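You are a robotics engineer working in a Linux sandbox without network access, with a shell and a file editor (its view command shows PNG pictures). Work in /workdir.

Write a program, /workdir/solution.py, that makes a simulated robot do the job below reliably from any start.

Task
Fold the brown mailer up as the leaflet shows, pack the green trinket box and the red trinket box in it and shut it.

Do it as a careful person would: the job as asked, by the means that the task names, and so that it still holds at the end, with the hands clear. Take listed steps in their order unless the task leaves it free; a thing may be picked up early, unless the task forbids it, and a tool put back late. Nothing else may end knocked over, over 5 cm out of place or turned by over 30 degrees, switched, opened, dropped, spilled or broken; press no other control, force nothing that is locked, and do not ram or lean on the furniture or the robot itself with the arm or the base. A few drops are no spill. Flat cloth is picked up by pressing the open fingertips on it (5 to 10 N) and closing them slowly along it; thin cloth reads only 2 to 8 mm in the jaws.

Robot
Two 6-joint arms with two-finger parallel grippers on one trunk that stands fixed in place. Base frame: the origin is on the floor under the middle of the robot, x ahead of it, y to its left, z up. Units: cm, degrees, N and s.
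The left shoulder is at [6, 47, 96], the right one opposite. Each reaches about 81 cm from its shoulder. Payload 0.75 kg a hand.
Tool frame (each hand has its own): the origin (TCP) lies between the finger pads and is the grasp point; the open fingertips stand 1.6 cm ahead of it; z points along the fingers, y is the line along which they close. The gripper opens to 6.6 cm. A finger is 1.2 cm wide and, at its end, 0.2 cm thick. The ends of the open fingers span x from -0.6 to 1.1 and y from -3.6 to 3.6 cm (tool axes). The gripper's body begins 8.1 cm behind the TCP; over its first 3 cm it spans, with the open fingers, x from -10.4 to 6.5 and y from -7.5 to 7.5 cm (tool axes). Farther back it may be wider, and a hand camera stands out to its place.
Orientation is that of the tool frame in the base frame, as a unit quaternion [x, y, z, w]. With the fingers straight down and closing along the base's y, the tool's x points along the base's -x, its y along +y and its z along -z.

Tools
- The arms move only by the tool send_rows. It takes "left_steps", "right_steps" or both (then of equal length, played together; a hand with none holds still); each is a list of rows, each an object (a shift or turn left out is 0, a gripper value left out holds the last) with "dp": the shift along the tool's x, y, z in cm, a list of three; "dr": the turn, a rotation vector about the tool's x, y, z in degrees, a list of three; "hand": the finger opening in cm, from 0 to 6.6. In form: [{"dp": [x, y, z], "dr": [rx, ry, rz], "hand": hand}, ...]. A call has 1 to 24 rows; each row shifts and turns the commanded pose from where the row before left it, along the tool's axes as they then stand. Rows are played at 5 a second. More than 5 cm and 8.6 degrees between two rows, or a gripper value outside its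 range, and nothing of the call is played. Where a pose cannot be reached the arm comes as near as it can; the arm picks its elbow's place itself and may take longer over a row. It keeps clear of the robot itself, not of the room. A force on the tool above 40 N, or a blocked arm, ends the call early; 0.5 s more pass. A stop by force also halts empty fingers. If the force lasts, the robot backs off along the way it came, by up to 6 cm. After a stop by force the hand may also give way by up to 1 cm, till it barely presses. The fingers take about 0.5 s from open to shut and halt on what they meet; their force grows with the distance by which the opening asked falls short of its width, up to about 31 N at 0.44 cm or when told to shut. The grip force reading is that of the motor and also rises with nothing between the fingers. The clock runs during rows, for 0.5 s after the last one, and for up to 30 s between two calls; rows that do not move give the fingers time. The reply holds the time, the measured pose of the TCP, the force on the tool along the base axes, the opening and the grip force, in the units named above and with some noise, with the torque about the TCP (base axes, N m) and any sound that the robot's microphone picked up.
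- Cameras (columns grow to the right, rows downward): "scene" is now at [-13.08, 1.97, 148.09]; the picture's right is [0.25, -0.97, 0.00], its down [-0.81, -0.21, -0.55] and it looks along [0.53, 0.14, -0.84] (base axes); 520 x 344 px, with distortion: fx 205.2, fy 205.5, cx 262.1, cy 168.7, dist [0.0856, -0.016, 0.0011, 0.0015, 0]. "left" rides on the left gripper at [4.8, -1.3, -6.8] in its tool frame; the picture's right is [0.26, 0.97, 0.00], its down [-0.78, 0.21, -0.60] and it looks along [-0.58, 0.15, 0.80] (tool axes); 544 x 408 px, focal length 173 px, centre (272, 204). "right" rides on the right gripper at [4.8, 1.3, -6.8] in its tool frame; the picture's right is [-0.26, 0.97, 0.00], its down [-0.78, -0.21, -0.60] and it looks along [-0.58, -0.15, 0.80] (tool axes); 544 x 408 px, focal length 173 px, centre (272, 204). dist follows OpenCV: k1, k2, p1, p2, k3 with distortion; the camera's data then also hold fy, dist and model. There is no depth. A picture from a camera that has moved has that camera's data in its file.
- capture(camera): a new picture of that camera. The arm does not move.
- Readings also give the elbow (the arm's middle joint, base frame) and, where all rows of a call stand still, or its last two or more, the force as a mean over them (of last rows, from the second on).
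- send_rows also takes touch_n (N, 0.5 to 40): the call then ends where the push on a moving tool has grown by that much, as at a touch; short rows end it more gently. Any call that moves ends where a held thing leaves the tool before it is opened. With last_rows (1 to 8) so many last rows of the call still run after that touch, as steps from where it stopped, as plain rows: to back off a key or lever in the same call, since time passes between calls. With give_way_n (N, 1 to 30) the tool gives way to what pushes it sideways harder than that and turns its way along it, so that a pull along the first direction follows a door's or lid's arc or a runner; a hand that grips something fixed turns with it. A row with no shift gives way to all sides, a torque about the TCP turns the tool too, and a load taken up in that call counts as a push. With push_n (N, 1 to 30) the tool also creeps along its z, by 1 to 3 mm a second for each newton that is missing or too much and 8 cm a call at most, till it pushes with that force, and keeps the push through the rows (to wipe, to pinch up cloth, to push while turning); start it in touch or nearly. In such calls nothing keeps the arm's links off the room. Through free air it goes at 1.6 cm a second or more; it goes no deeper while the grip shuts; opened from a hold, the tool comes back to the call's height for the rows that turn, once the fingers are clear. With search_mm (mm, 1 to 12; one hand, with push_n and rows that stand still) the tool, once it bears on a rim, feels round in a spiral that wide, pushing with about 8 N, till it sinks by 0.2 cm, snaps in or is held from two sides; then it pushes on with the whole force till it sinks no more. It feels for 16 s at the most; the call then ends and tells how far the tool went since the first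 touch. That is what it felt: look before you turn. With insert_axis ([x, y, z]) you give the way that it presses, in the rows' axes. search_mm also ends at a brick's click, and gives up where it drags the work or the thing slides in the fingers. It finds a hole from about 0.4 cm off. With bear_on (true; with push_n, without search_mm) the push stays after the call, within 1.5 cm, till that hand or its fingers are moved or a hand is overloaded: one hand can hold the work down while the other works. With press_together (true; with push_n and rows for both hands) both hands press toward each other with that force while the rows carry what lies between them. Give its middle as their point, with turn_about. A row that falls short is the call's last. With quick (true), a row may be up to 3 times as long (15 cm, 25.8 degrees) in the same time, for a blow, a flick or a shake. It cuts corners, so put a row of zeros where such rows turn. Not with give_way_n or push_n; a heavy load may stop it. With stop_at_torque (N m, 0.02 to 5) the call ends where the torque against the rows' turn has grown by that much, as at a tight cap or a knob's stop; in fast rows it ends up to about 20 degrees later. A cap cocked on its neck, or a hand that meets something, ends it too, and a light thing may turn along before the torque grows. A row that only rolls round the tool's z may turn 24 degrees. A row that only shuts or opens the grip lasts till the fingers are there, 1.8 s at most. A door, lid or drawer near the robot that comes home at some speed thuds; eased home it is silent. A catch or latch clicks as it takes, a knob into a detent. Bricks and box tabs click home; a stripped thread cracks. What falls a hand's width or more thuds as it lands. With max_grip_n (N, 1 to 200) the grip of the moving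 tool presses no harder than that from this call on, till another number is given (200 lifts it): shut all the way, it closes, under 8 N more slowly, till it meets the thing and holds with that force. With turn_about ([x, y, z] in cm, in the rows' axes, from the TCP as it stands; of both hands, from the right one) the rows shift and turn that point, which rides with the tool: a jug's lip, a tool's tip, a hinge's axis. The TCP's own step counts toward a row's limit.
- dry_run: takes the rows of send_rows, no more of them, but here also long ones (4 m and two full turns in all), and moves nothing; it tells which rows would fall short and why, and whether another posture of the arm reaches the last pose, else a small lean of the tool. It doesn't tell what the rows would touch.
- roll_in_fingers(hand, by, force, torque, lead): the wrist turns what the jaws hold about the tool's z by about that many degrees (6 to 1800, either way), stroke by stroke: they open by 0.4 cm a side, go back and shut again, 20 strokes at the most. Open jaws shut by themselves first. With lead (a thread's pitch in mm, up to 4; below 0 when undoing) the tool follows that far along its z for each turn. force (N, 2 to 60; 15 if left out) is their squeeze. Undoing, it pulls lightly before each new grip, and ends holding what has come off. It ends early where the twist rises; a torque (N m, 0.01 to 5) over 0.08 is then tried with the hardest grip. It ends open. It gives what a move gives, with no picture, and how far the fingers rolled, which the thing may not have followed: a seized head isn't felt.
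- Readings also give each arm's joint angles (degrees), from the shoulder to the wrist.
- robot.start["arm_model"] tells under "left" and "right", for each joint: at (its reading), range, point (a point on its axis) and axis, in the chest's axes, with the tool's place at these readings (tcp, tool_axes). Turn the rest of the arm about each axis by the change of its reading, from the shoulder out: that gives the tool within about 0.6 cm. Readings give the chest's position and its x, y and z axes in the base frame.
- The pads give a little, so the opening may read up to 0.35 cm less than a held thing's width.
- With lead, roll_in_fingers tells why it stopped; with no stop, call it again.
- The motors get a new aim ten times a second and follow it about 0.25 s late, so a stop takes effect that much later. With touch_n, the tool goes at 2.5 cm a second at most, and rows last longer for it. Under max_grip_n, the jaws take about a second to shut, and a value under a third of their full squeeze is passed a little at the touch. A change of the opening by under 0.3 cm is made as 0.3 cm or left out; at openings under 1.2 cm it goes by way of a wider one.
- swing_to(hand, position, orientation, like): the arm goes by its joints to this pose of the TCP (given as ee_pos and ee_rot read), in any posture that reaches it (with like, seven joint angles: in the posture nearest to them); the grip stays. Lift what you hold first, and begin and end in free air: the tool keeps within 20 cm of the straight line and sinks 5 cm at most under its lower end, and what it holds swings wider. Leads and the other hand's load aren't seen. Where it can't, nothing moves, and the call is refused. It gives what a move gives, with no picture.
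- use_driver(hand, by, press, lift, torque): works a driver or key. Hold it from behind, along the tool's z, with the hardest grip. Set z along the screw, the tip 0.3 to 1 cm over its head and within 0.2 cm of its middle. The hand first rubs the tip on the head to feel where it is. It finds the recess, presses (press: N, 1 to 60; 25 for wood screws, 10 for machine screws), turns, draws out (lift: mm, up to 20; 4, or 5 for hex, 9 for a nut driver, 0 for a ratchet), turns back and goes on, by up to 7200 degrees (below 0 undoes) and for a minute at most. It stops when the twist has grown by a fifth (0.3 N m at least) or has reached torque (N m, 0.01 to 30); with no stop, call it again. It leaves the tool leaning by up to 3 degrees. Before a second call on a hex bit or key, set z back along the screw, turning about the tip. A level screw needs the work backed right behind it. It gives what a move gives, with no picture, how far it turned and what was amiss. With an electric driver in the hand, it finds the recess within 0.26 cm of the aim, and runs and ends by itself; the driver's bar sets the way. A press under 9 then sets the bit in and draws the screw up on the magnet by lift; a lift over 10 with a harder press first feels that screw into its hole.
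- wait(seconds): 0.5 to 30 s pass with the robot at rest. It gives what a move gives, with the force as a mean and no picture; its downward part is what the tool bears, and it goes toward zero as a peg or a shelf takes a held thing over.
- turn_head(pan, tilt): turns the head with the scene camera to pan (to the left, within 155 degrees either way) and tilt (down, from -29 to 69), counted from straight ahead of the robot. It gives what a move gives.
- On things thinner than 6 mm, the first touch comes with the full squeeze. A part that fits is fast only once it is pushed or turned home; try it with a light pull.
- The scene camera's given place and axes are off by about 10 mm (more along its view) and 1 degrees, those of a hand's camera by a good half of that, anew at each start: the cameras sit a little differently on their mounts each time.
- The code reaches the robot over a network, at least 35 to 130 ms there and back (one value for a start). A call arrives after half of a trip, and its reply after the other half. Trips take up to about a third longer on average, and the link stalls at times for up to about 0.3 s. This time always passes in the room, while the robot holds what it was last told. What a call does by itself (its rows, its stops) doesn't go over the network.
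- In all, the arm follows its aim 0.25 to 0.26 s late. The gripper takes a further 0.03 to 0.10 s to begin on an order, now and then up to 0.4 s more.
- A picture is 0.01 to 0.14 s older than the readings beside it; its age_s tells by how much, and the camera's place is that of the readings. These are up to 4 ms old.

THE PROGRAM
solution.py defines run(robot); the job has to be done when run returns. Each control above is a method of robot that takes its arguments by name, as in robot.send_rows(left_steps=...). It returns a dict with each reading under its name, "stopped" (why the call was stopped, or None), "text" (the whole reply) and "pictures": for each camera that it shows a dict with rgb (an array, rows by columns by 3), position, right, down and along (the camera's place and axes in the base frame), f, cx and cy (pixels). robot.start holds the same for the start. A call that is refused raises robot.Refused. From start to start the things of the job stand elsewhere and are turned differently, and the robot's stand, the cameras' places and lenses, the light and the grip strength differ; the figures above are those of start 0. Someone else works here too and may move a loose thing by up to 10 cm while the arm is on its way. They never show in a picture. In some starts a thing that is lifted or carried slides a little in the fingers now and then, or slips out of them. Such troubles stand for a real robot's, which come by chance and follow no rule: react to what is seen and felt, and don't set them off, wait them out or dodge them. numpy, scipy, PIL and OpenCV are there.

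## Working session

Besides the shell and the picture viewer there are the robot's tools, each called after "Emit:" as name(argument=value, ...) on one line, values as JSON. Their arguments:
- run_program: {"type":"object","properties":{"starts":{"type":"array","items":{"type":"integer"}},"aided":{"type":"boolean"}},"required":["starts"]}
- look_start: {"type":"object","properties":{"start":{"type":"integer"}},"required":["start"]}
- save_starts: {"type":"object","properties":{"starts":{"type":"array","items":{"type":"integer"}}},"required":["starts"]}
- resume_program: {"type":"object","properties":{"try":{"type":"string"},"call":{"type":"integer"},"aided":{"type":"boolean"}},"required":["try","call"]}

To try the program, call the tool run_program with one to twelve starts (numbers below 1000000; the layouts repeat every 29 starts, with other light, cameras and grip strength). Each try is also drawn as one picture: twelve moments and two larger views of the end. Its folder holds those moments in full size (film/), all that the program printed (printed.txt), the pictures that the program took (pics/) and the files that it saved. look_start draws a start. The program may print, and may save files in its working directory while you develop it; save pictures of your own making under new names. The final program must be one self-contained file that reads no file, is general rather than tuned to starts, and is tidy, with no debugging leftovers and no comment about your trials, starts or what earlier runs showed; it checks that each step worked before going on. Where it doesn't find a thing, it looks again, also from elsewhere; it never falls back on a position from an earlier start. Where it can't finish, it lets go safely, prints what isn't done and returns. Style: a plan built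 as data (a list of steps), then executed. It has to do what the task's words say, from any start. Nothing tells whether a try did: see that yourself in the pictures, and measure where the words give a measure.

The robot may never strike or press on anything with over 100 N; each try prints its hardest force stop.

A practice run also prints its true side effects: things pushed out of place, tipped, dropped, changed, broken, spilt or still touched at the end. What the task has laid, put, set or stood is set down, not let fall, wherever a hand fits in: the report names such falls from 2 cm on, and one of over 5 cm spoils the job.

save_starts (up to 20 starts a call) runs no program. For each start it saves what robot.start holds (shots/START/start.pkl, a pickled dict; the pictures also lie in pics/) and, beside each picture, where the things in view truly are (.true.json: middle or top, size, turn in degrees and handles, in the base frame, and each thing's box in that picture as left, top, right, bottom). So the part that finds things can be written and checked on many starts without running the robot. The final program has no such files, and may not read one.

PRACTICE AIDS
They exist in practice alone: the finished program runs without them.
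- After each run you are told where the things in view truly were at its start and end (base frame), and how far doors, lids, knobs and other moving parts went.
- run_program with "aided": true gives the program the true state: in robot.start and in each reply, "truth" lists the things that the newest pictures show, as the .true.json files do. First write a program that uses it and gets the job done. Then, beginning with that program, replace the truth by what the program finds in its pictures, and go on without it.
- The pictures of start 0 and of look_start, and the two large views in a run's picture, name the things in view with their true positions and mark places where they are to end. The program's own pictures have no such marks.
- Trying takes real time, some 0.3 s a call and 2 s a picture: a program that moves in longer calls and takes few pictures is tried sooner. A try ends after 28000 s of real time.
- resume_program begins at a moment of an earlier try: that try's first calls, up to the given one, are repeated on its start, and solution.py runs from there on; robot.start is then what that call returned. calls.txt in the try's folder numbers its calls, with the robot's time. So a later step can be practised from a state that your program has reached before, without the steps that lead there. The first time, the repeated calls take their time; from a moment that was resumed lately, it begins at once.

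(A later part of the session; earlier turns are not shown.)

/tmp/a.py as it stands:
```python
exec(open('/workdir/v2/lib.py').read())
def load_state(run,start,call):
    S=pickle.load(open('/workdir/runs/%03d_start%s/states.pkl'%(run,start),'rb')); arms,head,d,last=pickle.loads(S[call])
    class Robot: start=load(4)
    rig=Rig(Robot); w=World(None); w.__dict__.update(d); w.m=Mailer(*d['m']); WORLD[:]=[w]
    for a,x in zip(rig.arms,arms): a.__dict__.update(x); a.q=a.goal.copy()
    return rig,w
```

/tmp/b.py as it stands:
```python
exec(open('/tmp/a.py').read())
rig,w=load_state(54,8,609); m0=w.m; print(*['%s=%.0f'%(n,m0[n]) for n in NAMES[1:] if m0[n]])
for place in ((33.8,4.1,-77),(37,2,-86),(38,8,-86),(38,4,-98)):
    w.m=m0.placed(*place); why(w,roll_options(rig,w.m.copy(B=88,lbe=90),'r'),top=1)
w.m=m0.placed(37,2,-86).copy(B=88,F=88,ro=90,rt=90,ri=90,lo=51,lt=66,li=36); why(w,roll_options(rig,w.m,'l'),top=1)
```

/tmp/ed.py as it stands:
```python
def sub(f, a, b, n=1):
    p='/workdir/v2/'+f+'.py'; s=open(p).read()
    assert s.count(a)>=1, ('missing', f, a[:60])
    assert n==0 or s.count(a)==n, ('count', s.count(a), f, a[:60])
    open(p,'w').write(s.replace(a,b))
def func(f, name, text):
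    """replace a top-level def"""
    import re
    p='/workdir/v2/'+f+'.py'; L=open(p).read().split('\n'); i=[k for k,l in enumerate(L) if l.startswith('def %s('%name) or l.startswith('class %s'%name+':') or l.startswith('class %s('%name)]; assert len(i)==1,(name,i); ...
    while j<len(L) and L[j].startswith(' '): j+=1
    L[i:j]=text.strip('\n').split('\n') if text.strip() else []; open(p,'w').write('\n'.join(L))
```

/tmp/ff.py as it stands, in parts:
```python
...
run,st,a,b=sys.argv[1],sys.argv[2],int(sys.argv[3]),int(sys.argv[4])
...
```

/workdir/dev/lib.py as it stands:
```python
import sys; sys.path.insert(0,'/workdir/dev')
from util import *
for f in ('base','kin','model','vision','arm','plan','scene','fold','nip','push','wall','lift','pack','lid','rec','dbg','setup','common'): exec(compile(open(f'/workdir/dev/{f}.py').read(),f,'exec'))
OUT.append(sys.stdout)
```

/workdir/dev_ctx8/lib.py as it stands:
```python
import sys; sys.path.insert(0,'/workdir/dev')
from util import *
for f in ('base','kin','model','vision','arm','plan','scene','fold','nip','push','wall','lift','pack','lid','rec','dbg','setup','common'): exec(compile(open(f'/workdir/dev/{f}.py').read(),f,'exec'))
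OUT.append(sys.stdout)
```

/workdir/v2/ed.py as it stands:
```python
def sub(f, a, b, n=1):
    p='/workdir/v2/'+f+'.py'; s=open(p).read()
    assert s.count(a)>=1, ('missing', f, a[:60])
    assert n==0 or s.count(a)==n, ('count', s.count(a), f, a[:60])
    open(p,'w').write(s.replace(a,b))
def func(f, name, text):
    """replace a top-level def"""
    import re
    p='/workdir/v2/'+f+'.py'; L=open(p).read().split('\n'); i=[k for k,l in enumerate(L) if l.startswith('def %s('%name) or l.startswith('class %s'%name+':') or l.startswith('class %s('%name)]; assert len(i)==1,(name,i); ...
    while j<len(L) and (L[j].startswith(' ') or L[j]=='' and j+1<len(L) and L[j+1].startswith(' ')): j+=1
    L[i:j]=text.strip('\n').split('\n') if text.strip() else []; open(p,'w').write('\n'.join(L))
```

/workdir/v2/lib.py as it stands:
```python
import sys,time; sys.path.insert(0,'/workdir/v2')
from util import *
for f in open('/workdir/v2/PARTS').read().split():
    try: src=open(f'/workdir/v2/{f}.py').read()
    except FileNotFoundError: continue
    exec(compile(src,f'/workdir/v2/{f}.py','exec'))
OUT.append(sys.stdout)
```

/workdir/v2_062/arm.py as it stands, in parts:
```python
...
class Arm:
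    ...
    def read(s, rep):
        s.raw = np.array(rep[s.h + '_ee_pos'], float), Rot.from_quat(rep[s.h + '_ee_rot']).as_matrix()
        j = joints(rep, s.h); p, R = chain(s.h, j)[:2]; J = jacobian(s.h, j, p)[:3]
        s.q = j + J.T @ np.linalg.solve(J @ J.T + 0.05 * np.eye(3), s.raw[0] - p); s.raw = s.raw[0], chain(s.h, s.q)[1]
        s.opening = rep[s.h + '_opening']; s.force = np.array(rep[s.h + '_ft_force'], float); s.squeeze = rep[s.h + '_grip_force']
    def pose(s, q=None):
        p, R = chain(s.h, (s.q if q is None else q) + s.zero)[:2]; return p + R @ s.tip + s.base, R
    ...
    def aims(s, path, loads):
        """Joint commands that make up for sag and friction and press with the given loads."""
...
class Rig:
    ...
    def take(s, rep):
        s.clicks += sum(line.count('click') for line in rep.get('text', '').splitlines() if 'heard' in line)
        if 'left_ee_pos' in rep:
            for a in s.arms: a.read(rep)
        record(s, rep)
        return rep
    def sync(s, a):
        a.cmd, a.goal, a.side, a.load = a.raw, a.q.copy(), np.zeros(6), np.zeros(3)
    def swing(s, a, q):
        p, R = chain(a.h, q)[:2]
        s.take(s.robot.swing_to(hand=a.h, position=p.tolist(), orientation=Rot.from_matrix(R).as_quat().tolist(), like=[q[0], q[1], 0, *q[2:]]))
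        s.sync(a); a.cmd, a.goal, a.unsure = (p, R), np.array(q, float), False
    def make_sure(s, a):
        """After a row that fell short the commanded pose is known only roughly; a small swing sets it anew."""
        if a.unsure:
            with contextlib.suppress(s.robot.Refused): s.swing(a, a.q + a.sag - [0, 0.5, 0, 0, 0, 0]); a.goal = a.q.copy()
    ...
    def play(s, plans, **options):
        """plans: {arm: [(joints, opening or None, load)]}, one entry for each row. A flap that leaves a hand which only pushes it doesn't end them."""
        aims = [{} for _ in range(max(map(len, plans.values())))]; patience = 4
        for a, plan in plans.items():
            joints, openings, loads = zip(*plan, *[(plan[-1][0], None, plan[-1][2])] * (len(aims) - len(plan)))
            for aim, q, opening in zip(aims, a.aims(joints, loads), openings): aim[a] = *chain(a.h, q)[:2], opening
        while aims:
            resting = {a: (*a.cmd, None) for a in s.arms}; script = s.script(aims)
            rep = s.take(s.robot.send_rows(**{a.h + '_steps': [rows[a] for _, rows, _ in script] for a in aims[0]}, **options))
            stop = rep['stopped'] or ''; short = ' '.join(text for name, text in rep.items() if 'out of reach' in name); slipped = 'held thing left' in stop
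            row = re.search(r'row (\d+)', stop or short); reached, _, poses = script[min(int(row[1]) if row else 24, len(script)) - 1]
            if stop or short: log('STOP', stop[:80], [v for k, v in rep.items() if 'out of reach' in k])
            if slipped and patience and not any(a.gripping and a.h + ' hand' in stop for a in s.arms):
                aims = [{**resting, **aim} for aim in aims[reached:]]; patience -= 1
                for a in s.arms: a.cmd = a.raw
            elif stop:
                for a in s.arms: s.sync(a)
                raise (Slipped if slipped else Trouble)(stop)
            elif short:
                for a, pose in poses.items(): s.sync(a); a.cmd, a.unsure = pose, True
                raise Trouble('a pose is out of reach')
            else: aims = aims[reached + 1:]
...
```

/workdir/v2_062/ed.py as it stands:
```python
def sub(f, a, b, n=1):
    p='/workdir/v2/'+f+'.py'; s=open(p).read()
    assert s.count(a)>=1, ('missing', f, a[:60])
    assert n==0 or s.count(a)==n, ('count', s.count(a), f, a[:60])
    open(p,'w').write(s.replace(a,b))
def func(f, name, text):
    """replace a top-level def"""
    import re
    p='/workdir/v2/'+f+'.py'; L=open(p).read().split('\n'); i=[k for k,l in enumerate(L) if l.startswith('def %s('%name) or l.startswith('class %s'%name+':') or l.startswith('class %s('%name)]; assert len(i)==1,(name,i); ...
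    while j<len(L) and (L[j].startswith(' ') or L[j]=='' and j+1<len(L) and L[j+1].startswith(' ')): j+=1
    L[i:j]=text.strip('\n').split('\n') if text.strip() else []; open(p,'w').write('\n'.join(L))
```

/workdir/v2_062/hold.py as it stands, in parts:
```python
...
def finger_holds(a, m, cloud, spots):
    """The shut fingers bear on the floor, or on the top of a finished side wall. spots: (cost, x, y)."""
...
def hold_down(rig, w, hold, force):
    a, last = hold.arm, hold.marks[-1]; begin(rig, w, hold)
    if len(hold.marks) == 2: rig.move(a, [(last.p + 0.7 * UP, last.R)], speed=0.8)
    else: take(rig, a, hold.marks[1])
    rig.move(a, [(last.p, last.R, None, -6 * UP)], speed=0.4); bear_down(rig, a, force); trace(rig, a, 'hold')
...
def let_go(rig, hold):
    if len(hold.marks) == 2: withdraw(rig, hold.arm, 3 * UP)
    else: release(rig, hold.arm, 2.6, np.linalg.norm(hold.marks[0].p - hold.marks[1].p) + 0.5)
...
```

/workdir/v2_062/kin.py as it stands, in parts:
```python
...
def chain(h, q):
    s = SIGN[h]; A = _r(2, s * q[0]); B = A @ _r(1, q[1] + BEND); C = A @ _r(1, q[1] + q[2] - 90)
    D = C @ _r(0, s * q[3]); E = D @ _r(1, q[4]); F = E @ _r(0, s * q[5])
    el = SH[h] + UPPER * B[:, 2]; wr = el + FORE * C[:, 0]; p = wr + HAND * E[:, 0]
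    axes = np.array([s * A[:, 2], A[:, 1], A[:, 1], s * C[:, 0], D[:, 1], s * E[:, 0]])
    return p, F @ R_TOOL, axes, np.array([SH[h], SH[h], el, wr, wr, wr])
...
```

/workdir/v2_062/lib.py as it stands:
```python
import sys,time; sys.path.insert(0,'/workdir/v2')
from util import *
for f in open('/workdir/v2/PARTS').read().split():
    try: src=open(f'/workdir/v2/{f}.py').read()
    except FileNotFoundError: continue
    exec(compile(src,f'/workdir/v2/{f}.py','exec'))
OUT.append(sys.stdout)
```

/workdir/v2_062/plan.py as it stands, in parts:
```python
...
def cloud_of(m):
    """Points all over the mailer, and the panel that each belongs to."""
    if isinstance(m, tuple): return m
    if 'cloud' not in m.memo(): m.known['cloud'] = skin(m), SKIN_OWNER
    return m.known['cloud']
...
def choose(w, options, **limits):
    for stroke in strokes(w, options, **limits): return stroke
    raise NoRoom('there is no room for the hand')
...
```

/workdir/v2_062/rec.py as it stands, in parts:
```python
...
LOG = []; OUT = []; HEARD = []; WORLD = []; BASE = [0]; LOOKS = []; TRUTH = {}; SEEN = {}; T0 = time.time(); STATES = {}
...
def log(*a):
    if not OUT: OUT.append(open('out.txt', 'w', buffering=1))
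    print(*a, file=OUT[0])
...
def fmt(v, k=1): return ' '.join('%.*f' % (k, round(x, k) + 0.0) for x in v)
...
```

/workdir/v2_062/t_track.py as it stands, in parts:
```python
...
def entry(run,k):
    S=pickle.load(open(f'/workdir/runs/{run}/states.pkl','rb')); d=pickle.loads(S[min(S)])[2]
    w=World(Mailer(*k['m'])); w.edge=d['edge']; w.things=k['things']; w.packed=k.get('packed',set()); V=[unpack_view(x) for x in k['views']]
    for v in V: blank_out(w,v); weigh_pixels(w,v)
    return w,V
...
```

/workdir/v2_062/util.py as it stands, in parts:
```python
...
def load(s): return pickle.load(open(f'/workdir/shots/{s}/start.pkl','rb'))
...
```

```bash
cd /workdir; for s in 2 3 20 0; do echo == $s; grep -n -A32 -m1 '## tuck the lid in' runs/062_start$s/out.txt | cut -c1-230; done
```

```text
== 2
418:## tuck the lid in 946
419-  plan left cost 0.6 gap 1.00 z[0.3 -0.1 -0.9] x[-0.9 0.0 -0.3] 
420-    f x[0 0 0] l958 [0.0 6.1 18.7] e[0 1 -1] F[7 7 0] o4.6 g0 L=1
421-    f x[0 0 0] l959 [0.1 3.8 18.3] e[1 0 2] F[6 7 1] o4.6 g0 L=8 T=42 |37.1 1.7 -84
422-    f x[-1 0 0] l960 [0.1 2.8 17.5] e[1 1 1] F[6 5 2] o4.6 g0 L=10 T=54
423-    f x[-1 -1 0] l961 [0.1 2.0 16.6] e[1 0 1] F[7 4 4] o4.6 g0 L=13 T=66
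424-    f x[-1 -1 0] l962 [0.1 1.8 16.0] e[1 2 3] F[7 3 5] o4.6 g1 T=77
425-    f x[-1 -1 -1] l963 [0.1 1.8 14.7] e[1 1 -3] F[2 0 6] o4.6 g1 L=15 T=99
426-    f x[-1 -1 0] l964 [0.1 2.1 14.5] e[1 1 1] F[2 -1 6] o4.6 g1 T=107
427-    f x[0 0 0] l965 [-0.1 2.0 13.5] e[-1 3 0] F[-3 -4 4] o3.6 g3 L=11 T=121
428-STOP stopped in row 2 (left hand): the held thing left the tool; the commanded pose i []
429-    f x[0 -1 0] l967 [0.1 0.5 13.4] e[1 2 7] F[1 2 -1] o3.6 g2 L=10 T=127 |35.6 1.2 -83
430-    f x[0 0 -1] l968 [0.5 -0.5 13.2] e[5 5 15] F[4 3 3] o3.6 g1 L=15 |35.5 0.9 -84
431-    f x[0 0 -1] l969 [0.6 -1.2 12.4] e[6 6 18] F[3 3 3] o3.6 g1 L=21 T=131
432-    glance  | fit -0.1 -0.2 -0.3 [11, 174, 150] L+17 T-13 WRONG
433-    seen L 38 T 118
434-    f x[0 0 0] l973 [-0.1 0.4 11.2] e[7 8 17] F[1 2 3] o3.6 g2 L=28 T=135
435-    f x[-1 -1 -2] l974 [-0.1 -0.2 10.0] e[8 6 15] F[1 1 5] o3.6 g3 L=37
436-    f x[-1 -1 -2] l975 [0.0 -0.6 9.2] e[8 5 16] F[0 1 5] o3.6 g2 L=45 T=137
437-    f x[-1 -1 -2] l976 [0.0 -0.8 8.5] e[9 4 16] F[0 -1 4] o3.6 g3 L=50
438-    f x[-1 -1 -2] l977 [-0.1 -0.8 8.6] e[7 8 16] F[-1 1 2] o4.5 g4 L=47 T=128
439-    f x[-1 -1 -2] l978 [-0.2 -1.0 9.1] e[6 14 18] F[-3 0 10] o5.7 g8 L=40 T=112 |35.3 0.9 -83
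440-    f x[-1 -1 -2] l979 [-0.3 -1.4 9.4] e[6 14 17] F[-4 0 8] o6.2 g4 L=34 |34.2 0.8 -82
441-    f x[-1 -1 -2] l980 [-0.1 -1.4 8.6] e[7 16 20] F[-1 3 10] o6.2 g4 L=37 T=121 |34.0 0.7 -81
442-    f x[-1 -1 -2] l981 [0.0 -1.3 7.8] e[8 18 23] F[-2 3 12] o6.2 g4 L=42 T=129 |33.7 0.6 -81
443-    press l982 [0.0 -1.3 7.6] e[9 18 21] F[-2 3 16] o6.2 g5 L=43 T=131
444-    mis [49, 12, 26] 3
445-  => B=90 F=90 lbe=90 lfe=90 li=90 lw=90 lo=90 lt=89 L=18 rbe=90 rfe=90 ri=90 rw=90 ro=90 rt=89 T=64 |32.4 2.1 -96 | fit 0.0 0.1 -1.0 [162, 209, 249] T-4 
446-## tuck the lid in 990
447-  NOROOM there is no room for the hand
448-    mis [26, 18, 12] 3
449-  => B=90 F=90 lbe=90 lfe=90 li=90 lw=90 lo=90 lt=89 L=18 rbe=90 rfe=90 ri=90 rw=90 ro=90 rt=89 T=64 |32.4 2.1 -96 | fit -0.1 0.0 0.2 [168, 182, 253] T-4 
450-## tuck the lid in 998
== 3
437:## tuck the lid in 990
438-  plan left cost 0.7 gap 1.00 z[0.3 -0.2 -0.9] x[-0.9 -0.1 -0.3] 
439-    f x[0 0 0] l1002 [0.1 5.9 18.5] e[1 0 1] F[7 7 1] o4.6 g0 
440-    f x[-1 0 0] l1003 [0.2 3.7 18.1] e[2 -1 2] F[7 7 2] o4.6 g0 L=8 T=42 |38.1 1.3 -84
441-    f x[-1 0 0] l1004 [0.1 2.4 17.2] e[1 -1 2] F[8 6 2] o4.6 g0 L=11 T=53
442-    f x[-1 0 -1] l1005 [0.1 1.8 16.3] e[1 0 1] F[6 4 3] o4.6 g0 L=13 T=68
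443-    f x[-1 0 -1] l1006 [0.0 1.6 15.5] e[0 1 1] F[7 3 4] o4.6 g2 T=82
444-    f x[-1 0 -1] l1007 [-0.1 1.7 14.4] e[-1 1 -3] F[-1 -2 5] o4.6 g1 L=15 T=103
445-    f x[-1 -1 0] l1008 [-0.4 1.9 13.5] e[-4 0 -6] F[-4 -5 4] o4.6 g1 L=12 T=117 |38.2 1.5 -84
446-STOP stopped in row 2 (left hand): the held thing left the tool; the commanded pose i []
447-    f x[0 0 0] l1010 [-0.3 2.0 13.3] e[-3 4 -3] F[-2 -1 4] o3.5 g2 L=8 T=130 |37.8 1.3 -84
448-    f x[0 -1 1] l1011 [0.3 0.0 12.9] e[3 -2 2] F[6 4 1] o3.5 g2 L=11 T=133 |36.3 0.6 -85
449-    f x[-1 -1 0] l1012 [0.3 -0.6 12.5] e[3 3 8] F[5 3 2] o3.5 g2 L=16 T=135
450-    f x[-1 -1 -1] l1013 [0.4 -1.5 11.4] e[4 4 8] F[4 3 4] o3.5 g2 L=24 T=138
451-    glance  | fit 0.2 0.0 0.4 [5, 101, 142] L+12 T-13 WRONG
452-    seen L 36 T 125
453-    f x[0 0 0] l1017 [-0.3 0.3 10.5] e[4 6 10] F[2 2 3] o3.5 g3 L=31
454-    f x[-1 -1 -1] l1018 [-0.3 -0.6 8.9] e[4 2 4] F[1 2 5] o2.8 g5 L=45 T=151 |35.7 0.5 -84
455-    f x[-2 -1 -1] l1019 [-0.3 -0.7 8.2] e[4 3 6] F[1 2 7] o3.6 g7 T=139 |35.6 0.5 -83
456-    f x[-2 -1 -1] l1020 [-0.3 -0.9 7.5] e[5 3 7] F[-1 0 7] o3.7 g4 L=52
457-    f x[-1 -1 -1] l1021 [-0.4 -0.5 8.5] e[3 11 15] F[-1 1 7] o4.7 g8 L=30 T=95 |35.0 0.5 -84
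458-    f x[-1 -1 -2] l1022 [-0.4 -0.7 8.6] e[3 16 12] F[-3 1 13] o5.8 g8 L=26 T=85
459-    f x[-1 -1 -1] l1023 [-0.6 -2.1 8.1] e[1 7 4] F[-4 0 6] o6.2 g5 L=17 T=100 |32.6 0.2 -84
460-    f x[-1 -1 -1] l1024 [-0.3 -1.9 8.1] e[4 11 15] F[-4 1 20] o6.0 g15 T=102 |32.7 0.1 -83
461-    f x[-1 -1 -2] l1025 [0.0 -1.5 8.0] e[7 16 25] F[-8 -1 24] o6.5 g6 L=26 T=95 |32.9 -0.1 -83 t7
462-    press l1026 [0.1 -1.3 8.0] e[8 18 24] F[-5 1 26] o6.5 g12 L=30 |32.9 -0.1 -83 t10
463-STOP stopped in row 5 (left hand): the held thing left the tool; the commanded pose i []
464-    mis [10, 16, 71] 3
465-  => B=90 F=90 lbe=90 lfe=90 li=91 lw=91 lo=90 lt=88 L=19 rbe=90 rfe=90 ri=91 rw=89 ro=90 rt=88 T=66 |31.5 8.7 -82 | fit 0.2 -0.1 0.0 [1, 35, 29] B-5 L+8 T-12 ro-25 rt-82 ri-89 WRONG
466-## roll the right inner wall over the ears 1034
467-  here 19.5
468-  place 36.0 2.0 -86.0 20.0
469-  place 37.5 3.5 -86.0 20.0
== 20
430:## tuck the lid in 1011
431-  plan left cost 0.3 gap 1.00 z[0.2 -0.3 -1.0] x[-1.0 0.0 -0.2] 
432-    f x[0 0 0] l1022 [0.0 5.7 18.5] e[0 2 1] F[9 4 1] o4.6 g0 L=1
433-    f x[0 0 0] l1023 [-0.1 3.5 17.7] e[-1 3 1] F[8 4 1] o4.6 g0 L=10 T=41
434-    f x[0 0 0] l1024 [-0.1 2.3 16.8] e[-1 3 1] F[7 3 2] o4.6 g1 L=13 T=52
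435-    f x[1 -1 -1] l1025 [-0.2 1.6 15.9] e[-2 2 0] F[7 3 3] o4.6 g0 L=16 T=65
436-    f x[1 -1 -1] l1026 [-0.2 1.2 15.1] e[-2 0 0] F[3 -1 6] o4.7 g2 L=18 T=76
437-    f x[1 0 -1] l1027 [-0.2 1.2 14.4] e[-2 -1 0] F[-4 -2 7] o4.7 g1 T=88
438-    f x[1 0 -1] l1028 [-0.1 1.6 13.9] e[-1 2 1] F[-3 -3 6] o4.7 g1 T=99 |37.6 1.5 -70
439-    f x[0 0 0] l1029 [-0.1 1.2 13.4] e[-1 0 1] F[4 2 4] o3.6 g4 L=23 T=107 |37.9 1.5 -71
440-STOP stopped in row 1 (left hand): the held thing left the tool; the commanded pose i []
441-    f x[1 0 0] l1031 [-0.1 0.0 12.8] e[-1 1 3] F[6 2 1] o3.5 g3 L=31 T=104
442-    f x[1 0 -1] l1032 [-0.2 -1.3 11.7] e[-2 0 4] F[6 2 2] o3.5 g4 L=40 T=101
443-    f x[1 0 -1] l1033 [-0.2 -2.4 10.4] e[-2 -3 1] F[3 -1 3] o3.5 g2 L=51 T=98
444-    glance  | fit -0.1 0.0 0.3 [97, 152, 163] 
445-    seen L 51 T 99
446-STOP stopped in row 2 (left hand): the held thing left the tool; the commanded pose i []
447-    f x[0 0 0] l1038 [-0.2 -3.4 9.7] e[-1 -3 6] F[1 0 4] o3.1 g0 L=60 T=74 |38.8 1.8 -70
448-    f x[1 0 -1] l1039 [-0.2 -3.7 8.5] e[-1 -2 3] F[1 1 3] o3.0 g0 L=67 T=70 |39.0 1.9 -71
449-    f x[1 0 -1] l1040 [0.0 -3.9 7.6] e[1 -1 4] F[0 0 3] o3.0 g0 L=72 T=68 |39.2 1.9 -70
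450-    f x[1 0 -2] l1041 [0.0 -4.1 6.9] e[0 -1 5] F[-1 1 2] o3.1 g1 L=76 T=66
451-    f x[1 0 -2] l1042 [-0.3 -4.5 6.8] e[-3 -1 1] F[2 0 -1] o4.6 g0 T=58 |39.4 1.9 -70
452-    f x[1 0 -1] l1043 [-0.4 -5.0 7.0] e[-4 1 0] F[0 0 -2] o5.6 g0 
453-    f x[2 0 -1] l1044 [-0.5 -5.5 7.4] e[-5 0 1] F[-5 0 1] o6.2 g0 L=78 |39.1 2.1 -70
454-    f x[2 0 -1] l1045 [-0.2 -5.6 6.7] e[-2 1 5] F[-1 1 4] o6.2 g0 L=82 |39.1 2.0 -69
455-    f x[2 0 -1] l1046 [-0.1 -5.7 6.1] e[-1 1 9] F[0 1 8] o6.2 g0 L=86 T=44
456-    press l1047 [-0.1 -5.7 6.0] e[-1 1 8] F[-2 0 13] o6.2 g1 T=38
457-  => B=91 F=91 lbe=90 lfe=90 li=89 lw=90 lo=90 lt=90 L=50 rbe=90 rfe=90 ri=89 rw=90 ro=90 rt=90 T=45 |38.4 2.0 -69 | fit -0.1 0.0 0.0 [206, 250, 218] 
458-## tuck the lid in 1054
459-  plan left cost 0.0 gap 1.00 z[0.0 0.3 -0.9] x[-1.0 0.0 0.0] 
460-    f x[0 0 0] l1065 [0.3 -4.1 13.0] e[3 0 2] F[-1 0 1] o4.6 g0 
461-    f x[-1 0 0] l1066 [0.0 -3.9 11.8] e[0 5 1] F[1 1 2] o4.6 g0 L=54 T=55
462-    f x[-1 -1 0] l1067 [0.0 -3.6 11.1] e[0 5 1] F[0 0 3] o4.6 g0 L=57 T=57 |38.9 2.3 -69
== 0
388:## tuck the lid in 883
389-  plan left cost 1.6 gap 0.33 z[0.2 -0.1 -1.0] x[-1.0 0.0 -0.2] 
390-    f x[0 0 0] l894 [0.1 5.7 18.7] e[1 0 -1] F[8 5 1] o4.6 g0 L=1
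391-    f x[0 0 0] l895 [-0.2 3.3 18.0] e[-2 -1 0] F[7 6 2] o4.6 g0 L=9 T=42 |36.3 2.5 -74
392-    f x[1 0 0] l896 [-0.2 2.6 17.3] e[-2 3 1] F[6 3 4] o4.6 g0 L=11 T=54
393-    f x[1 0 0] l897 [-0.2 1.8 16.3] e[-2 2 0] F[5 3 3] o4.6 g1 L=14 T=67
394-    f x[1 0 0] l898 [-0.2 1.5 15.3] e[-2 1 -2] F[2 0 6] o4.6 g0 L=15 T=83
395-    f x[1 0 0] l899 [-0.1 1.4 14.8] e[-1 0 -1] F[-3 -2 5] o4.6 g2 T=92
396-    f x[1 0 0] l900 [0.0 1.8 14.3] e[0 2 0] F[1 0 6] o4.6 g1 T=103
397-    f x[0 0 0] l901 [-0.2 1.2 13.5] e[-2 -1 1] F[-5 -3 7] o3.6 g4 L=17 T=111
398-STOP stopped in row 2 (left hand): the held thing left the tool; the commanded pose i []
399-    f x[1 0 0] l903 [-0.1 0.0 12.5] e[-1 0 -1] F[6 3 1] o3.6 g3 L=26 T=116
400-    f x[1 0 0] l904 [-0.2 -1.3 11.7] e[-2 -1 1] F[6 2 2] o3.6 g2 L=35 T=114 |36.1 2.4 -74
401-    f x[1 0 0] l905 [-0.2 -2.3 10.4] e[-2 -3 0] F[5 1 1] o3.6 g3 L=46
402-    glance  | fit 0.0 0.0 0.4 [102, 189, 133] 
403-    seen L 46 T 114
404-    f x[0 0 0] l909 [-0.3 -2.7 9.5] e[-2 -4 1] F[1 -1 4] o3.6 g3 L=54 T=110
405-    f x[2 1 -1] l910 [-0.2 -3.0 8.5] e[-1 -4 1] F[2 0 5] o3.6 g2 L=61 |36.3 2.3 -73
406-    f x[1 1 -1] l911 [-0.2 -3.3 7.5] e[-1 -3 1] F[2 0 2] o3.6 g3 L=67 T=108
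407-    f x[1 1 -1] l912 [-0.3 -3.4 6.8] e[-2 -2 1] F[-3 0 2] o3.6 g2 L=72 T=105 |36.5 2.5 -73
408-    f x[1 1 -1] l913 [-0.6 -3.7 6.5] e[-6 -1 -3] F[0 0 -2] o4.6 g0 L=74 T=101
409-    f x[2 1 -1] l914 [-0.8 -4.4 6.8] e[-7 -1 -4] F[0 0 -2] o5.6 g0 L=76
410-    f x[2 1 0] l915 [-0.6 -4.8 7.3] e[-5 -1 -2] F[-5 -2 1] o6.2 g0 
411-    f x[2 0 0] l916 [-0.3 -4.9 6.6] e[-3 0 1] F[1 1 3] o6.2 g1 L=82 T=97
412-    f x[2 0 -1] l917 [-0.2 -5.0 5.4] e[-1 0 0] F[2 1 5] o6.2 g1 L=90 T=89 |36.5 2.3 -73
413-    press l918 [-0.2 -5.0 5.2] e[-2 0 -2] F[6 2 11] o6.2 g0 
414-  => B=91 F=89 lbe=90 lfe=90 li=88 lw=91 lo=90 lt=91 L=91 rbe=90 rfe=90 ri=90 rw=91 ro=90 rt=90 T=88 |36.5 2.5 -73 | fit 0.0 -0.1 0.3 [278, 190, 197] L-4 
415-## put the board back 925
416-    board 1.25 52.2 -21.4 74.6 24
417-    astray 10.5 7.8 0.0 0.0
418-  plan right cost 1.8 gap 0.40 z[-0.3 0.3 -0.9] x[-0.4 0.8 0.5] 
419-    on r936 [26.9 8.7 1.3] e[0 2 3] F[1 -7 12] o0.0 g22 
420-    drawn r937 [22.3 21.0 1.4] e[-1 2 4] F[2 -9 10] o0.0 g22 
```

```bash
cd /workdir; cat /tmp/ff.py; python3 - <<'E'
import pickle
L=pickle.load(open('/workdir/runs/062_start2/log.pkl','rb'))
print(L[966][0]['stopped'])
print([k for k in L[966][0]])
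E
python3 /tmp/ff.py 62 2 963 970; ls; cat b.py | head -40; sed -n '/^## *1[0-9]/p' /dev/null; grep -n -i "swing\|commanded" runs/062_start2/calls.txt | head
```

```text
import pickle,sys,numpy as np
run,st,a,b=sys.argv[1],sys.argv[2],int(sys.argv[3]),int(sys.argv[4])
L=pickle.load(open('/workdir/runs/%s_start%s/log.pkl'%(run,st),'rb'))
for i in range(a,b+1):
    r=L[i][0]
    if 'left_ee_pos' not in r: continue
    f=lambda k:' '.join('%.1f'%x for x in r[k])
    print(i,'L[%s] F[%s] R[%s] F[%s]'%(f('left_ee_pos'),f('left_ft_force'),f('right_ee_pos'),f('right_ft_force')),(r.get('stopped') or '')[:100],[v[:160] for k,v in r.items() if 'out of reach' in k])
stopped in row 2 (left hand): the held thing left the tool; the commanded pose is now the measured one
['stopped', 'clock', 'left_ee_pos', 'left_ee_rot', 'left_ft_force', 'left_moment', 'left_opening', 'left_grip_force', 'left_joint angles', 'left_elbow', 'right_ee_pos', 'right_ee_rot', 'right_ft_force', 'right_moment', 'right_opening', 'right_grip_force', 'right_joint angles', 'right_elbow', "left joints allow a turn about the tool's z of", 'chest position', 'chest axes', 'head pan, tilt', 'stopped in row 2 (left hand)', 'truth']
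__pycache__
b.py
build.sh
dev
dev_ctx8
mk.py
pics
runs
s.sh
s2.sh
shots
solution.py
start0
undef.py
v2
v2_062
view
# usage: b.py [RUN:CALL ...] [stop=text] [extra=file] [detail=0] [steps=n]     RUN like 049_start4 or 49/4
import sys,pickle,base64,glob,py_compile
args=[a for a in sys.argv[1:] if '=' not in a]; kw=dict(a.split('=',1) for a in sys.argv[1:] if '=' in a)
src=''.join(open(f'/workdir/v2/{f}.py').read() for f in open('/workdir/v2/PARTS').read().split())
for a in args:
    run,c=a.split(':'); run='%03d_start%s'%(int(run.split('/')[0]),run.split('/')[1]) if '/' in run else run
    S=pickle.load(open(f'/workdir/runs/{run}/states.pkl','rb')); call=max(k for k in S if k<=int(c)); src+='RESUME.append((%d, %r))\n'%(call,base64.b64encode(S[call])); print('resume',run,'at call',call)
if 'stop' in kw: src+='STOP = %r\n'%kw['stop']
if 'steps' in kw: src+='STEPS = [%s]\n'%kw['steps']
if 'detail' in kw: src+='DETAIL = %s\n'%kw['detail']
if 'extra' in kw: src+=open('/workdir/v2/'+kw['extra']).read()
open('/workdir/solution.py','w').write(src); py_compile.compile('/workdir/solution.py',doraise=True)
1:1 0.8 s swing_to
3:3 4.7 s swing_toTraceback (most recent call last):
  File "/tmp/ff.py", line 3, in <module>
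    L=pickle.load(open('/workdir/runs/%s_start%s/log.pkl'%(run,st),'rb'))
                  ~~~~^^^^^^^^^^^^^^^^^^^^^^^^^^^^^^^^^^^^^^^^^^^^^^^^^^
FileNotFoundError: [Errno 2] No such file or directory: '/workdir/runs/62_start2/log.pkl'
```

```bash
cd /workdir; python3 /tmp/ff.py 062 2 963 970; python3 /tmp/ff.py 062 3 1006 1012;python3 /tmp/ff.py 062 20 1028 1033; python3 /tmp/ff.py 062 0 900 904; python3 - <<'E'
exec(open('/tmp/a.py').read())
import pickle
for st,c in ((2,946),(3,990),(20,1011),(0,883)):
    rig,w=load_state(62,st,c); print(st,[a.sag for a in rig.arms])
E
grep -c "held thing left" runs/062_start*/out.txt
```

```text
963 L[39.7 2.3 90.8] F[0.1 -1.6 5.9] R[30.5 -35.8 107.1] F[1.4 2.1 1.1]  []
964 L[39.9 2.3 90.5] F[-0.7 -1.8 5.6] R[30.5 -35.8 107.1] F[1.6 1.3 0.1]  []
965 L[40.1 2.5 89.6] F[-3.9 2.6 4.3] R[30.5 -35.8 107.1] F[1.7 1.1 0.6]  []
966 L[38.3 2.1 88.8] F[0.2 1.2 1.4] R[30.5 -35.8 107.1] F[1.1 -0.4 -0.6] stopped in row 2 (left hand): the held thing left the tool; the commanded pose is now the measured o []
967 L[38.4 2.1 89.4] F[1.8 -1.0 -1.2] R[30.3 -35.8 107.6] F[2.6 -0.2 1.1]  []
968 L[37.2 1.7 89.0] F[3.6 -3.9 2.7] R[30.2 -35.8 107.7] F[2.5 1.4 1.5]  []
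969 L[36.3 1.7 88.1] F[3.2 -2.7 2.6] R[30.2 -35.8 107.7] F[3.2 0.5 1.9]  []
1006 L[40.5 1.4 90.5] F[4.0 -6.2 4.4] R[30.4 -36.9 106.5] F[1.9 0.2 0.8]  []
1007 L[40.5 1.5 89.5] F[-2.4 0.6 5.3] R[30.4 -36.9 106.5] F[1.0 1.1 0.5]  []
1008 L[40.6 1.8 88.5] F[-5.2 3.2 3.8] R[30.4 -36.9 106.5] F[1.4 0.4 0.2]  []
1009 L[40.8 1.9 88.3] F[-2.6 2.5 0.3] R[30.4 -36.9 106.5] F[1.2 0.7 0.1] stopped in row 2 (left hand): the held thing left the tool; the commanded pose is now the measured o []
1010 L[40.8 1.8 88.3] F[-1.5 2.0 4.4] R[30.3 -36.9 106.5] F[-1.1 -1.2 -2.8]  []
1011 L[38.6 0.8 88.3] F[4.5 -5.4 0.7] R[30.3 -36.9 106.5] F[-1.3 -1.3 -2.4]  []
1012 L[37.5 0.5 88.2] F[3.8 -4.2 2.4] R[30.3 -36.9 106.5] F[-0.8 -1.5 -1.8]  []
1028 L[39.0 1.9 89.0] F[-3.9 1.4 5.7] R[30.2 -37.2 106.5] F[2.3 1.2 0.0]  []
1029 L[38.7 1.7 88.5] F[2.8 -2.9 4.1] R[30.2 -37.2 106.5] F[1.1 1.1 0.5]  []
1030 L[38.7 1.8 88.5] F[-1.9 2.4 0.7] R[30.2 -37.3 106.5] F[0.7 -0.2 -0.2] stopped in row 1 (left hand): the held thing left the tool; the commanded pose is now the measured o []
1031 L[37.2 1.2 88.1] F[3.9 -5.0 0.9] R[30.2 -37.5 106.7] F[-1.5 -1.1 -3.3]  []
1032 L[35.7 0.5 87.3] F[3.4 -4.6 2.5] R[30.3 -37.5 106.7] F[-2.8 -1.2 -2.4]  []
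1033 L[34.3 -0.1 86.0] F[0.6 -3.2 2.8] R[30.3 -37.5 106.8] F[-1.7 -1.4 -2.6]  []
900 L[38.8 4.0 90.0] F[-0.2 -0.9 6.3] R[31.0 -36.2 107.1] F[0.9 0.8 0.3]  []
901 L[38.4 3.9 89.4] F[-3.9 3.8 6.7] R[31.0 -36.2 107.1] F[1.6 -0.9 -0.3]  []
902 L[37.0 3.6 88.2] F[-0.5 0.1 1.7] R[31.0 -36.2 107.1] F[1.5 0.9 1.0] stopped in row 2 (left hand): the held thing left the tool; the commanded pose is now the measured o []
903 L[37.0 3.6 88.2] F[4.6 -4.7 1.3] R[31.2 -36.4 107.1] F[0.2 0.3 1.0]  []
904 L[35.6 3.5 87.0] F[3.6 -5.2 1.7] R[31.2 -36.4 107.1] F[1.4 -0.3 0.4]  []
2 [array([-0.07, -0.74, -1.45,  0.18,  0.41,  0.07]), array([ 0.41, -1.97,  0.42, -0.03, -0.53,  0.36])]
3 [array([-0.  , -0.06, -0.58, -0.11,  0.01,  0.03]), array([ 0.12, -0.33, -0.19, -0.24, -0.13,  0.45])]
20 [array([ 0.36, -0.9 ,  0.47, -0.16, -0.31, -0.08]), array([ 0.1 , -0.45,  0.55, -0.08, -0.46,  0.11])]
0 [array([ 0.08, -0.47,  0.18, -0.15, -0.1 ,  0.13]), array([-0.11, -0.24, -0.58, -0.19,  0.11, -0.11])]
runs/062_start0/out.txt:3
runs/062_start11/out.txt:1
runs/062_start12/out.txt:2
runs/062_start16/out.txt:0
runs/062_start18/out.txt:3
runs/062_start2/out.txt:1
runs/062_start20/out.txt:3
runs/062_start22/out.txt:1
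runs/062_start25/out.txt:2
runs/062_start26/out.txt:1
runs/062_start3/out.txt:5
runs/062_start6/out.txt:2
```

```bash
cd /workdir/v2; python3 - <<'E'
exec(open('/workdir/v2/ed.py').read())
sub('arm','''    def swing(s, a, q):
        p, R = chain(a.h, q)[:2]
        s.take(s.robot.swing_to(hand=a.h, position=p.tolist(), orientation=Rot.from_matrix(R).as_quat().tolist(), like=[q[0], q[1], 0, *q[2:]]))
        s.sync(a); a.cmd, a.goal, a.unsure = (p, R), np.array(q, float), False
''','''    def command(s, a, pose, q):
        """Set the commanded pose by a swing, in the posture nearest to q. Returns whether the swing got there."""
        rep = s.take(s.robot.swing_to(hand=a.h, position=pose[0].tolist(), orientation=Rot.from_matrix(pose[1]).as_quat().tolist(), like=[q[0], q[1], 0, *q[2:]]))
        a.unsure = bool(rep['stopped']); a.cmd = a.raw if a.unsure else pose[:2]
        return not a.unsure
    def swing(s, a, q):
        s.command(a, chain(a.h, q), q); a.goal, a.side, a.load = np.array(q, float), np.zeros(6), np.zeros(3)
    def resume(s, poses):
        """A stop drops the commands to somewhere near the tools. Set them to these poses again."""
        for a in s.arms: a.cmd, a.unsure = a.raw, True
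        with contextlib.suppress(s.robot.Refused):
            for _ in range(3):
                if all(s.command(a, pose, a.q) for a, pose in poses): return
''')
sub('arm','''                aims = [{**resting, **aim} for aim in aims[reached:]]; patience -= 1
                for a in s.arms: a.cmd = a.raw
            elif stop:
                for a in s.arms: s.sync(a)
''','''                s.resume(sorted({**resting, **poses}.items(), key=lambda entry: entry[0].h + ' hand' in stop)); aims = aims[reached:]; patience -= 1
            elif stop:
                for a in s.arms: s.sync(a); a.unsure = True
''')
sub('arm','resting = {a: (*a.cmd, None) for a in s.arms}','resting = {a: a.cmd for a in s.arms}')
sub('arm','"""After a row that fell short the commanded pose','"""After a stop or a row that fell short the commanded pose')
E
cat > x_swing.py <<'E'

def execute(rig, w, plan):
    def show(t):
        log(t, *['%s [%s] F[%s]' % (a.h[0], fmt(a.raw[0], 2), fmt(a.force)) for a in rig.arms])
    m = w.m
    opts = list(finger_holds(rig.left, m, cloud_of(m), [(0, -4, 0)])); hold = choose(w, opts); hold_down(rig, w, hold, 16); show('held')
    rig.take(rig.robot.wait(seconds=0.5)); show('wait')
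    b = rig.right; t0 = LOG[-1][0]['clock']; log(rig.command(b, b.cmd, b.q), LOG[-1][0]['clock'] - t0); show('swing right same')
    a = rig.left; t0 = LOG[-1][0]['clock']; pose = a.cmd; log(rig.command(a, a.cmd, a.q), LOG[-1][0]['clock'] - t0); show('swing left same')
    rig.command(a, a.raw, a.q); show('left unloaded'); t0 = LOG[-1][0]['clock']
    rig.resume([(a, pose), (b, b.cmd)]); show('resumed'); log(LOG[-1][0]['clock'] - t0, a.unsure, b.unsure)
    rig.play({a: [(a.goal, None, a.load)] * 2}); show('rows again')
    let_go(rig, hold); show('let go')
E
cd ..; grep -n '^##' runs/062_start20/out.txt | head -3; python3 b.py 62/20:60 extra=x_swing.py
```

```text
19:## draw the board aside 54
29:## lift the front wall off the table 73
45:## lift the front wall off the table 98
resume 062_start20 at call 54
```

Emit:
resume_program(try="062_start20", call=54, aided=true)

```text
start 20: the program ran to its end; ended at 127 s after 17 calls; force stops 0; side effects: none; picture: runs/063_start20/film.png
truly, at the start (base frame, cm): brown mailer middle [30.4, 6.8, 74.1], turned -53.0 degrees; green trinket box middle [58.5, -6.6, 75.7], turned -83.0 degrees; brown mailer inside top [30.7, 7.0, 74.3], turned -53.0 degrees; red trinket box middle [59.4, -13.9, 75.7], turned -83.0 degrees; brown mailer lid middle [43.5, 16.7, 74.1], turned to -0.0 degrees (shut 90.0, open 0.0); brown mailer left lid wing middle [38.0, 24.1, 74.1], turned to 0.0 degrees (shut 90.0, open 0.0); brown mailer back wall middle [37.0, 11.8, 74.1], turned to -0.0 degrees (shut 90.0, open 0.0); brown mailer left back ear middle [30.5, 20.0, 74.1], turned to 0.0 degrees (shut 90.0, open 0.0); brown mailer tuck flap middle [49.6, 21.4, 74.1], turned to -0.0 degrees (shut 90.0,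 open 0.0); brown mailer right lid wing middle [49.1, 9.5, 74.1], turned to 0.0 degrees (shut 90.0, open 0.0); brown mailer left outer wall middle [23.7, 15.5, 74.1], turned to -0.0 degrees (shut 90.0, open 0.0); brown mailer right back ear middle [43.2, 3.4, 74.1], turned to 0.0 degrees (shut 90.0, open 0.0); brown mailer left wall top middle [21.9, 17.9, 74.1], turned to 0.0 degrees (shut 90.0, open 0.0); brown mailer left inner wall middle [20.1, 20.2, 74.1], turned to 0.0 degrees (shut 90.0, open 0.0); brown mailer right outer wall middle [37.0, -2.0, 74.1], turned to -0.0 degrees (shut 90.0, open 0.0); brown mailer front wall middle [23.8, 1.8, 74.1], turned to 0.0 degrees (shut 90.0, open 0.0)
truly, at the end (base frame, cm): brown mailer middle [30.3, 6.8, 74.1], turned -53.0 degrees; green trinket box middle [58.5, -6.6, 75.7], turned -83.0 degrees; brown mailer inside top [30.7, 7.0, 74.3], turned -53.0 degrees; red trinket box middle [59.4, -13.9, 75.7], turned -83.0 degrees; brown mailer left outer wall middle [23.7, 15.5, 74.2], turned to 0.0 degrees (shut 90.0, open 0.0); brown mailer back wall middle [37.0, 11.8, 74.2], turned to 0.0 degrees (shut 90.0, open 0.0); brown mailer front wall middle [23.8, 1.8, 74.2], turned to 0.0 degrees (shut 90.0, open 0.0); brown mailer left wall top middle [21.9, 17.9, 74.2], turned to -0.0 degrees (shut 90.0, open 0.0); brown mailer left back ear middle [30.5, 20.1, 74.2], turned to 0.0 degrees (shut 90.0, open 0.0); brown mailer left front ear middle [17.5, 10.2, 74.2], turned to 0.0 degrees (shut 90.0, open 0.0); brown mailer left inner wall middle [20.1, 20.3, 74.2], turned to -0.0 degrees (shut 90.0, open 0.0); brown mailer right outer wall middle [37.0, -2.0, 74.2], turned to 0.0 degrees (shut 90.0, open 0.0); brown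 mailer right back ear middle [43.2, 3.4, 74.2], turned to 0.0 degrees (shut 90.0, open 0.0); brown mailer right front ear middle [30.2, -6.5, 74.2], turned to -0.0 degrees (shut 90.0, open 0.0); brown mailer lid middle [43.4, 16.8, 74.2], turned to -0.0 degrees (shut 90.0, open 0.0); brown mailer left lid wing middle [38.0, 24.1, 74.2], turned to -0.0 degrees (shut 90.0, open 0.0)
truly, parts that move: brown mailer lid turns from 90 (shut) to 0 (open) degrees: -0 at the start, -0 to -0 on the way, -0 at the end; brown mailer left lid wing turns from 90 (shut) to 0 (open) degrees: 0 at the start, 0 to 0 on the way, -0 at the end; brown mailer back wall turns from 90 (shut) to 0 (open) degrees: -0 at the start, -0 to -0 on the way, 0 at the end; brown mailer left back ear turns from 90 (shut) to 0 (open) degrees: 0 at the start, 0 to 0 on the way, 0 at the end; brown mailer tuck flap turns from 90 (shut) to 0 (open) degrees: -0 at the start, -0 to -0 on the way, -0 at the end; brown mailer right lid wing turns from 90 (shut) to 0 (open) degrees: 0 at the start, 0 to 0 on the way, 0 at the end; brown mailer left outer wall turns from 90 (shut) to 0 (open) degrees: -0 at the start, -0 to -0 on the way, 0 at the end; brown mailer right back ear turns from 90 (shut) to 0 (open) degrees: 0 at the start, 0 to 0 on the way, 0 at the end
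```

```bash
cd /workdir; cat runs/063_start20/out.txt; cat runs/063_start20/calls.txt | tail -12; cat v2/fold.py | sed -n 1,200p | grep -n -A22 "^def round_options\|^def push_round" | head -60
```

```text
    hold l63 [-4.0 0.0 0.3] e[0 0 0] F[3 0 14] o0.0 g21  |30.4 6.8 -53
held l [27.87 9.14 75.67] F[1.7 -2.6 14.3] r [30.53 -37.01 107.33] F[0.4 0.8 0.3]
wait l [27.87 9.14 75.67] F[2.8 -3.1 14.1] r [30.52 -37.01 107.33] F[0.2 0.8 0.6]
True 0.7999999999999972
swing right same l [27.87 9.14 75.67] F[2.1 -4.1 13.7] r [30.52 -37.01 107.32] F[1.8 2.0 1.3]
True 0.7999999999999972
swing left same l [27.87 9.14 75.67] F[2.6 -2.4 15.2] r [30.57 -37.13 107.31] F[1.7 1.6 1.6]
left unloaded l [27.87 9.15 75.68] F[0.3 0.5 8.5] r [30.56 -37.14 107.31] F[1.6 1.6 1.4]
resumed l [27.87 9.15 75.67] F[1.4 0.0 14.3] r [30.55 -37.15 107.29] F[2.6 1.8 1.9]
1.6000000000000085 False False
rows again l [27.87 9.15 75.67] F[0.5 -1.2 12.7] r [30.55 -37.16 107.29] F[1.7 0.3 1.4]
let go l [27.92 9.20 78.76] F[1.0 -1.7 -2.4] r [30.54 -37.17 107.27] F[1.4 1.2 1.8]
END calls 17 real 63 s cpu 1 s
60 116.1 s send_rows
61 117.0 s send_rows
62 118.2 s send_rows
63 119.0 s send_rows
64 120.0 s wait
65 120.8 s swing_to
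66 121.6 s swing_to
67 122.3 s swing_to
68 123.1 s swing_to
69 123.9 s swing_to
70 124.8 s send_rows
71 126.8 s send_rows
96:def round_options(rig, m, name, spot, shapes, turns, leans, steepest=0.45):
97-    """The shut fingers take a small flap round by its outer face. turns: (cost, function from first tool axes and shape to tool axes)."""
98-    rest = m[name]; normals = np.array([shape.axes(name)[:, 2] for shape in shapes]); ends = [0, len(shapes) // 2, -1]
99-    def make(first, turn):
100-        marks = []
101-        for shape, normal in zip(shapes, normals):
102-            R = turn(first, shape); touch = (name, PANELS[name][0]) if shape[name] > 150 else (name,)
103-            marks.append(Mark(bearing(shape, name, *spot, R), R, 0, shape, touch, normal * moment(name, shape[name], rest) / 3.55))
104-        start, R = marks[0].p - 0.75 * normals[0], marks[0].R
105-        return [Mark(start - 3.8 * R[:, 2], R, 0, m), Mark(start, R, 0, m)] + marks
106-    for lean, R in attitudes(leans, 30, 20):
107-        R = m.R @ R
108-        for cost, turn in turns if -R[:, 2] @ normals[0] < steepest else ():
109-            axes = [turn(R, shapes[i]) for i in ends]; against = max(-A[:, 2] @ normals[i] for A, i in zip(axes, ends))
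110-            for a in rig.arms if against < steepest else ():
111-                effort = reach_cost(a, shapes[0].at(name, *spot), axes[0])
112-                if effort < 3: effort = max(effort, reach_cost(a, shapes[-1].at(name, *spot), axes[-1]))
113-                if effort < 3: yield option(cost + (lean / 68) ** 2 + 3 * max(0, against) ** 2, a, make, R, turn, counted=effort)
114-def angles_to(rest, top, step): return np.linspace(rest, top, max(1, math.ceil((top - rest) / step)) + 1)
115-def ear_options(rig, m, ear):
116-    front, sx, fast = ear[1] == 'f', hand_of(ear), bool(held_fast(m)); wall = lambda t: {'F': max(86, m['F'])} if front else {'B': m['B'] + (min(m['B'], 18) - m['B']) * ramp(t, 100, 175) * (not fast)}
117-    shapes = [m.copy(**{ear: t}, **wall(t)) for t in angles_to(m[ear], 158 if fast and not front else 174, 18)]
118-    turns = [(swing / 150, lambda R, shape, swing=swing: Rz(-sx * swing * ramp(shape[ear], 45, 174)) @ R) for swing in ((0,) if front else (0, 25, 50))]
--
126:def push_round(rig, w, stroke, name, options, force):
127-    a, b = stroke.arm, stroke.hold.arm; hold_down(rig, w, stroke.hold, force); marks = beside(rig, w, stroke, options)
128-    rig.move(a, [marks[1]], speed=1.5); follow(rig, a, marks[2:], 5, holder=b)
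129-    ease_back(rig, a, [k for k in marks[2:] if k.m[name] > 68], b); withdraw(rig, a, -5 * a.pose()[1][:, 2]); let_go(rig, stroke.hold)
130-def fold_ear(rig, w, stroke, ear): push_round(rig, w, stroke, ear, lambda m: ear_options(rig, m, ear), 22)
131-
132-def back_options(a, m, ear, helped=False):
133-    """The jaws take a back ear as a handle, swing the back wall up by it and press the ear down on the floor. helped: the other hand holds the floor."""
134-    spot = hand_of(ear) * 11.0, 7.5 if helped else 8.5; rest = m['B']; touch = (ear, ear[0] + 'fe', 'floor', ear[0] + 'o', 'table')
135-    def make(first, last, flip):
136-        marks = []
137-        for t in angles_to(rest, 92, 13):
138-            shape = m.copy(B=t, **{ear: 82}); p = shape.at(ear, *spot); _, y, z = (p - shape.at('B', 0, 5.65)) @ m.R; need = moment('B', t, rest)
139-            R = m.R @ rot([last + (first - last) * (92 - t) / 92, 0, 0]) @ frame(-UP, y=[flip, 0, 0])
140-            push = np.clip((need + 18 * y) / z, 0, 8); force = np.array([0, -push, -(18 if push else need / -y)])
141-            if helped: force = np.array([0, -z, y]) * need / (y * y + z * z)
142-            marks.append(Mark(p, R, 0.3, shape.copy(B=min(t, 88)), touch, m.R @ force if t < 91 else -(15 if helped else 24) * UP, not helped))
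143-        k, turn = marks[-1], rot(-9 * m.R[:, 0]); p, R = m.at(ear, *spot), marks[0].R
144-        if not helped: marks.append(Mark(k.p + (turn - np.eye(3)) @ m.R @ [0, -3.0, 2.55] - 0.2 * m.R[:, 1], turn @ k.R, 0.3, k.m.copy(B=85), touch))
145-        return [Mark(p - 3.5 * R[:, 2], R, 3.5, m, alone=not helped), Mark(p, R, 3.5, m, touch, alone=not helped)] + marks
146-    for first, last, flip in itertools.product((-30, -20, -10, 0), (12, 16, 20, 24, 28, 35), (1, -1)):
147-        yield option(((last - 20) / 20) ** 2 + ((first + 30) / 30) ** 2, a, make, first, last, flip)
148-def first_back_options(rig, m): return [o for a in rig.arms for o in back_options(a, m, 'lbe', True)]
```

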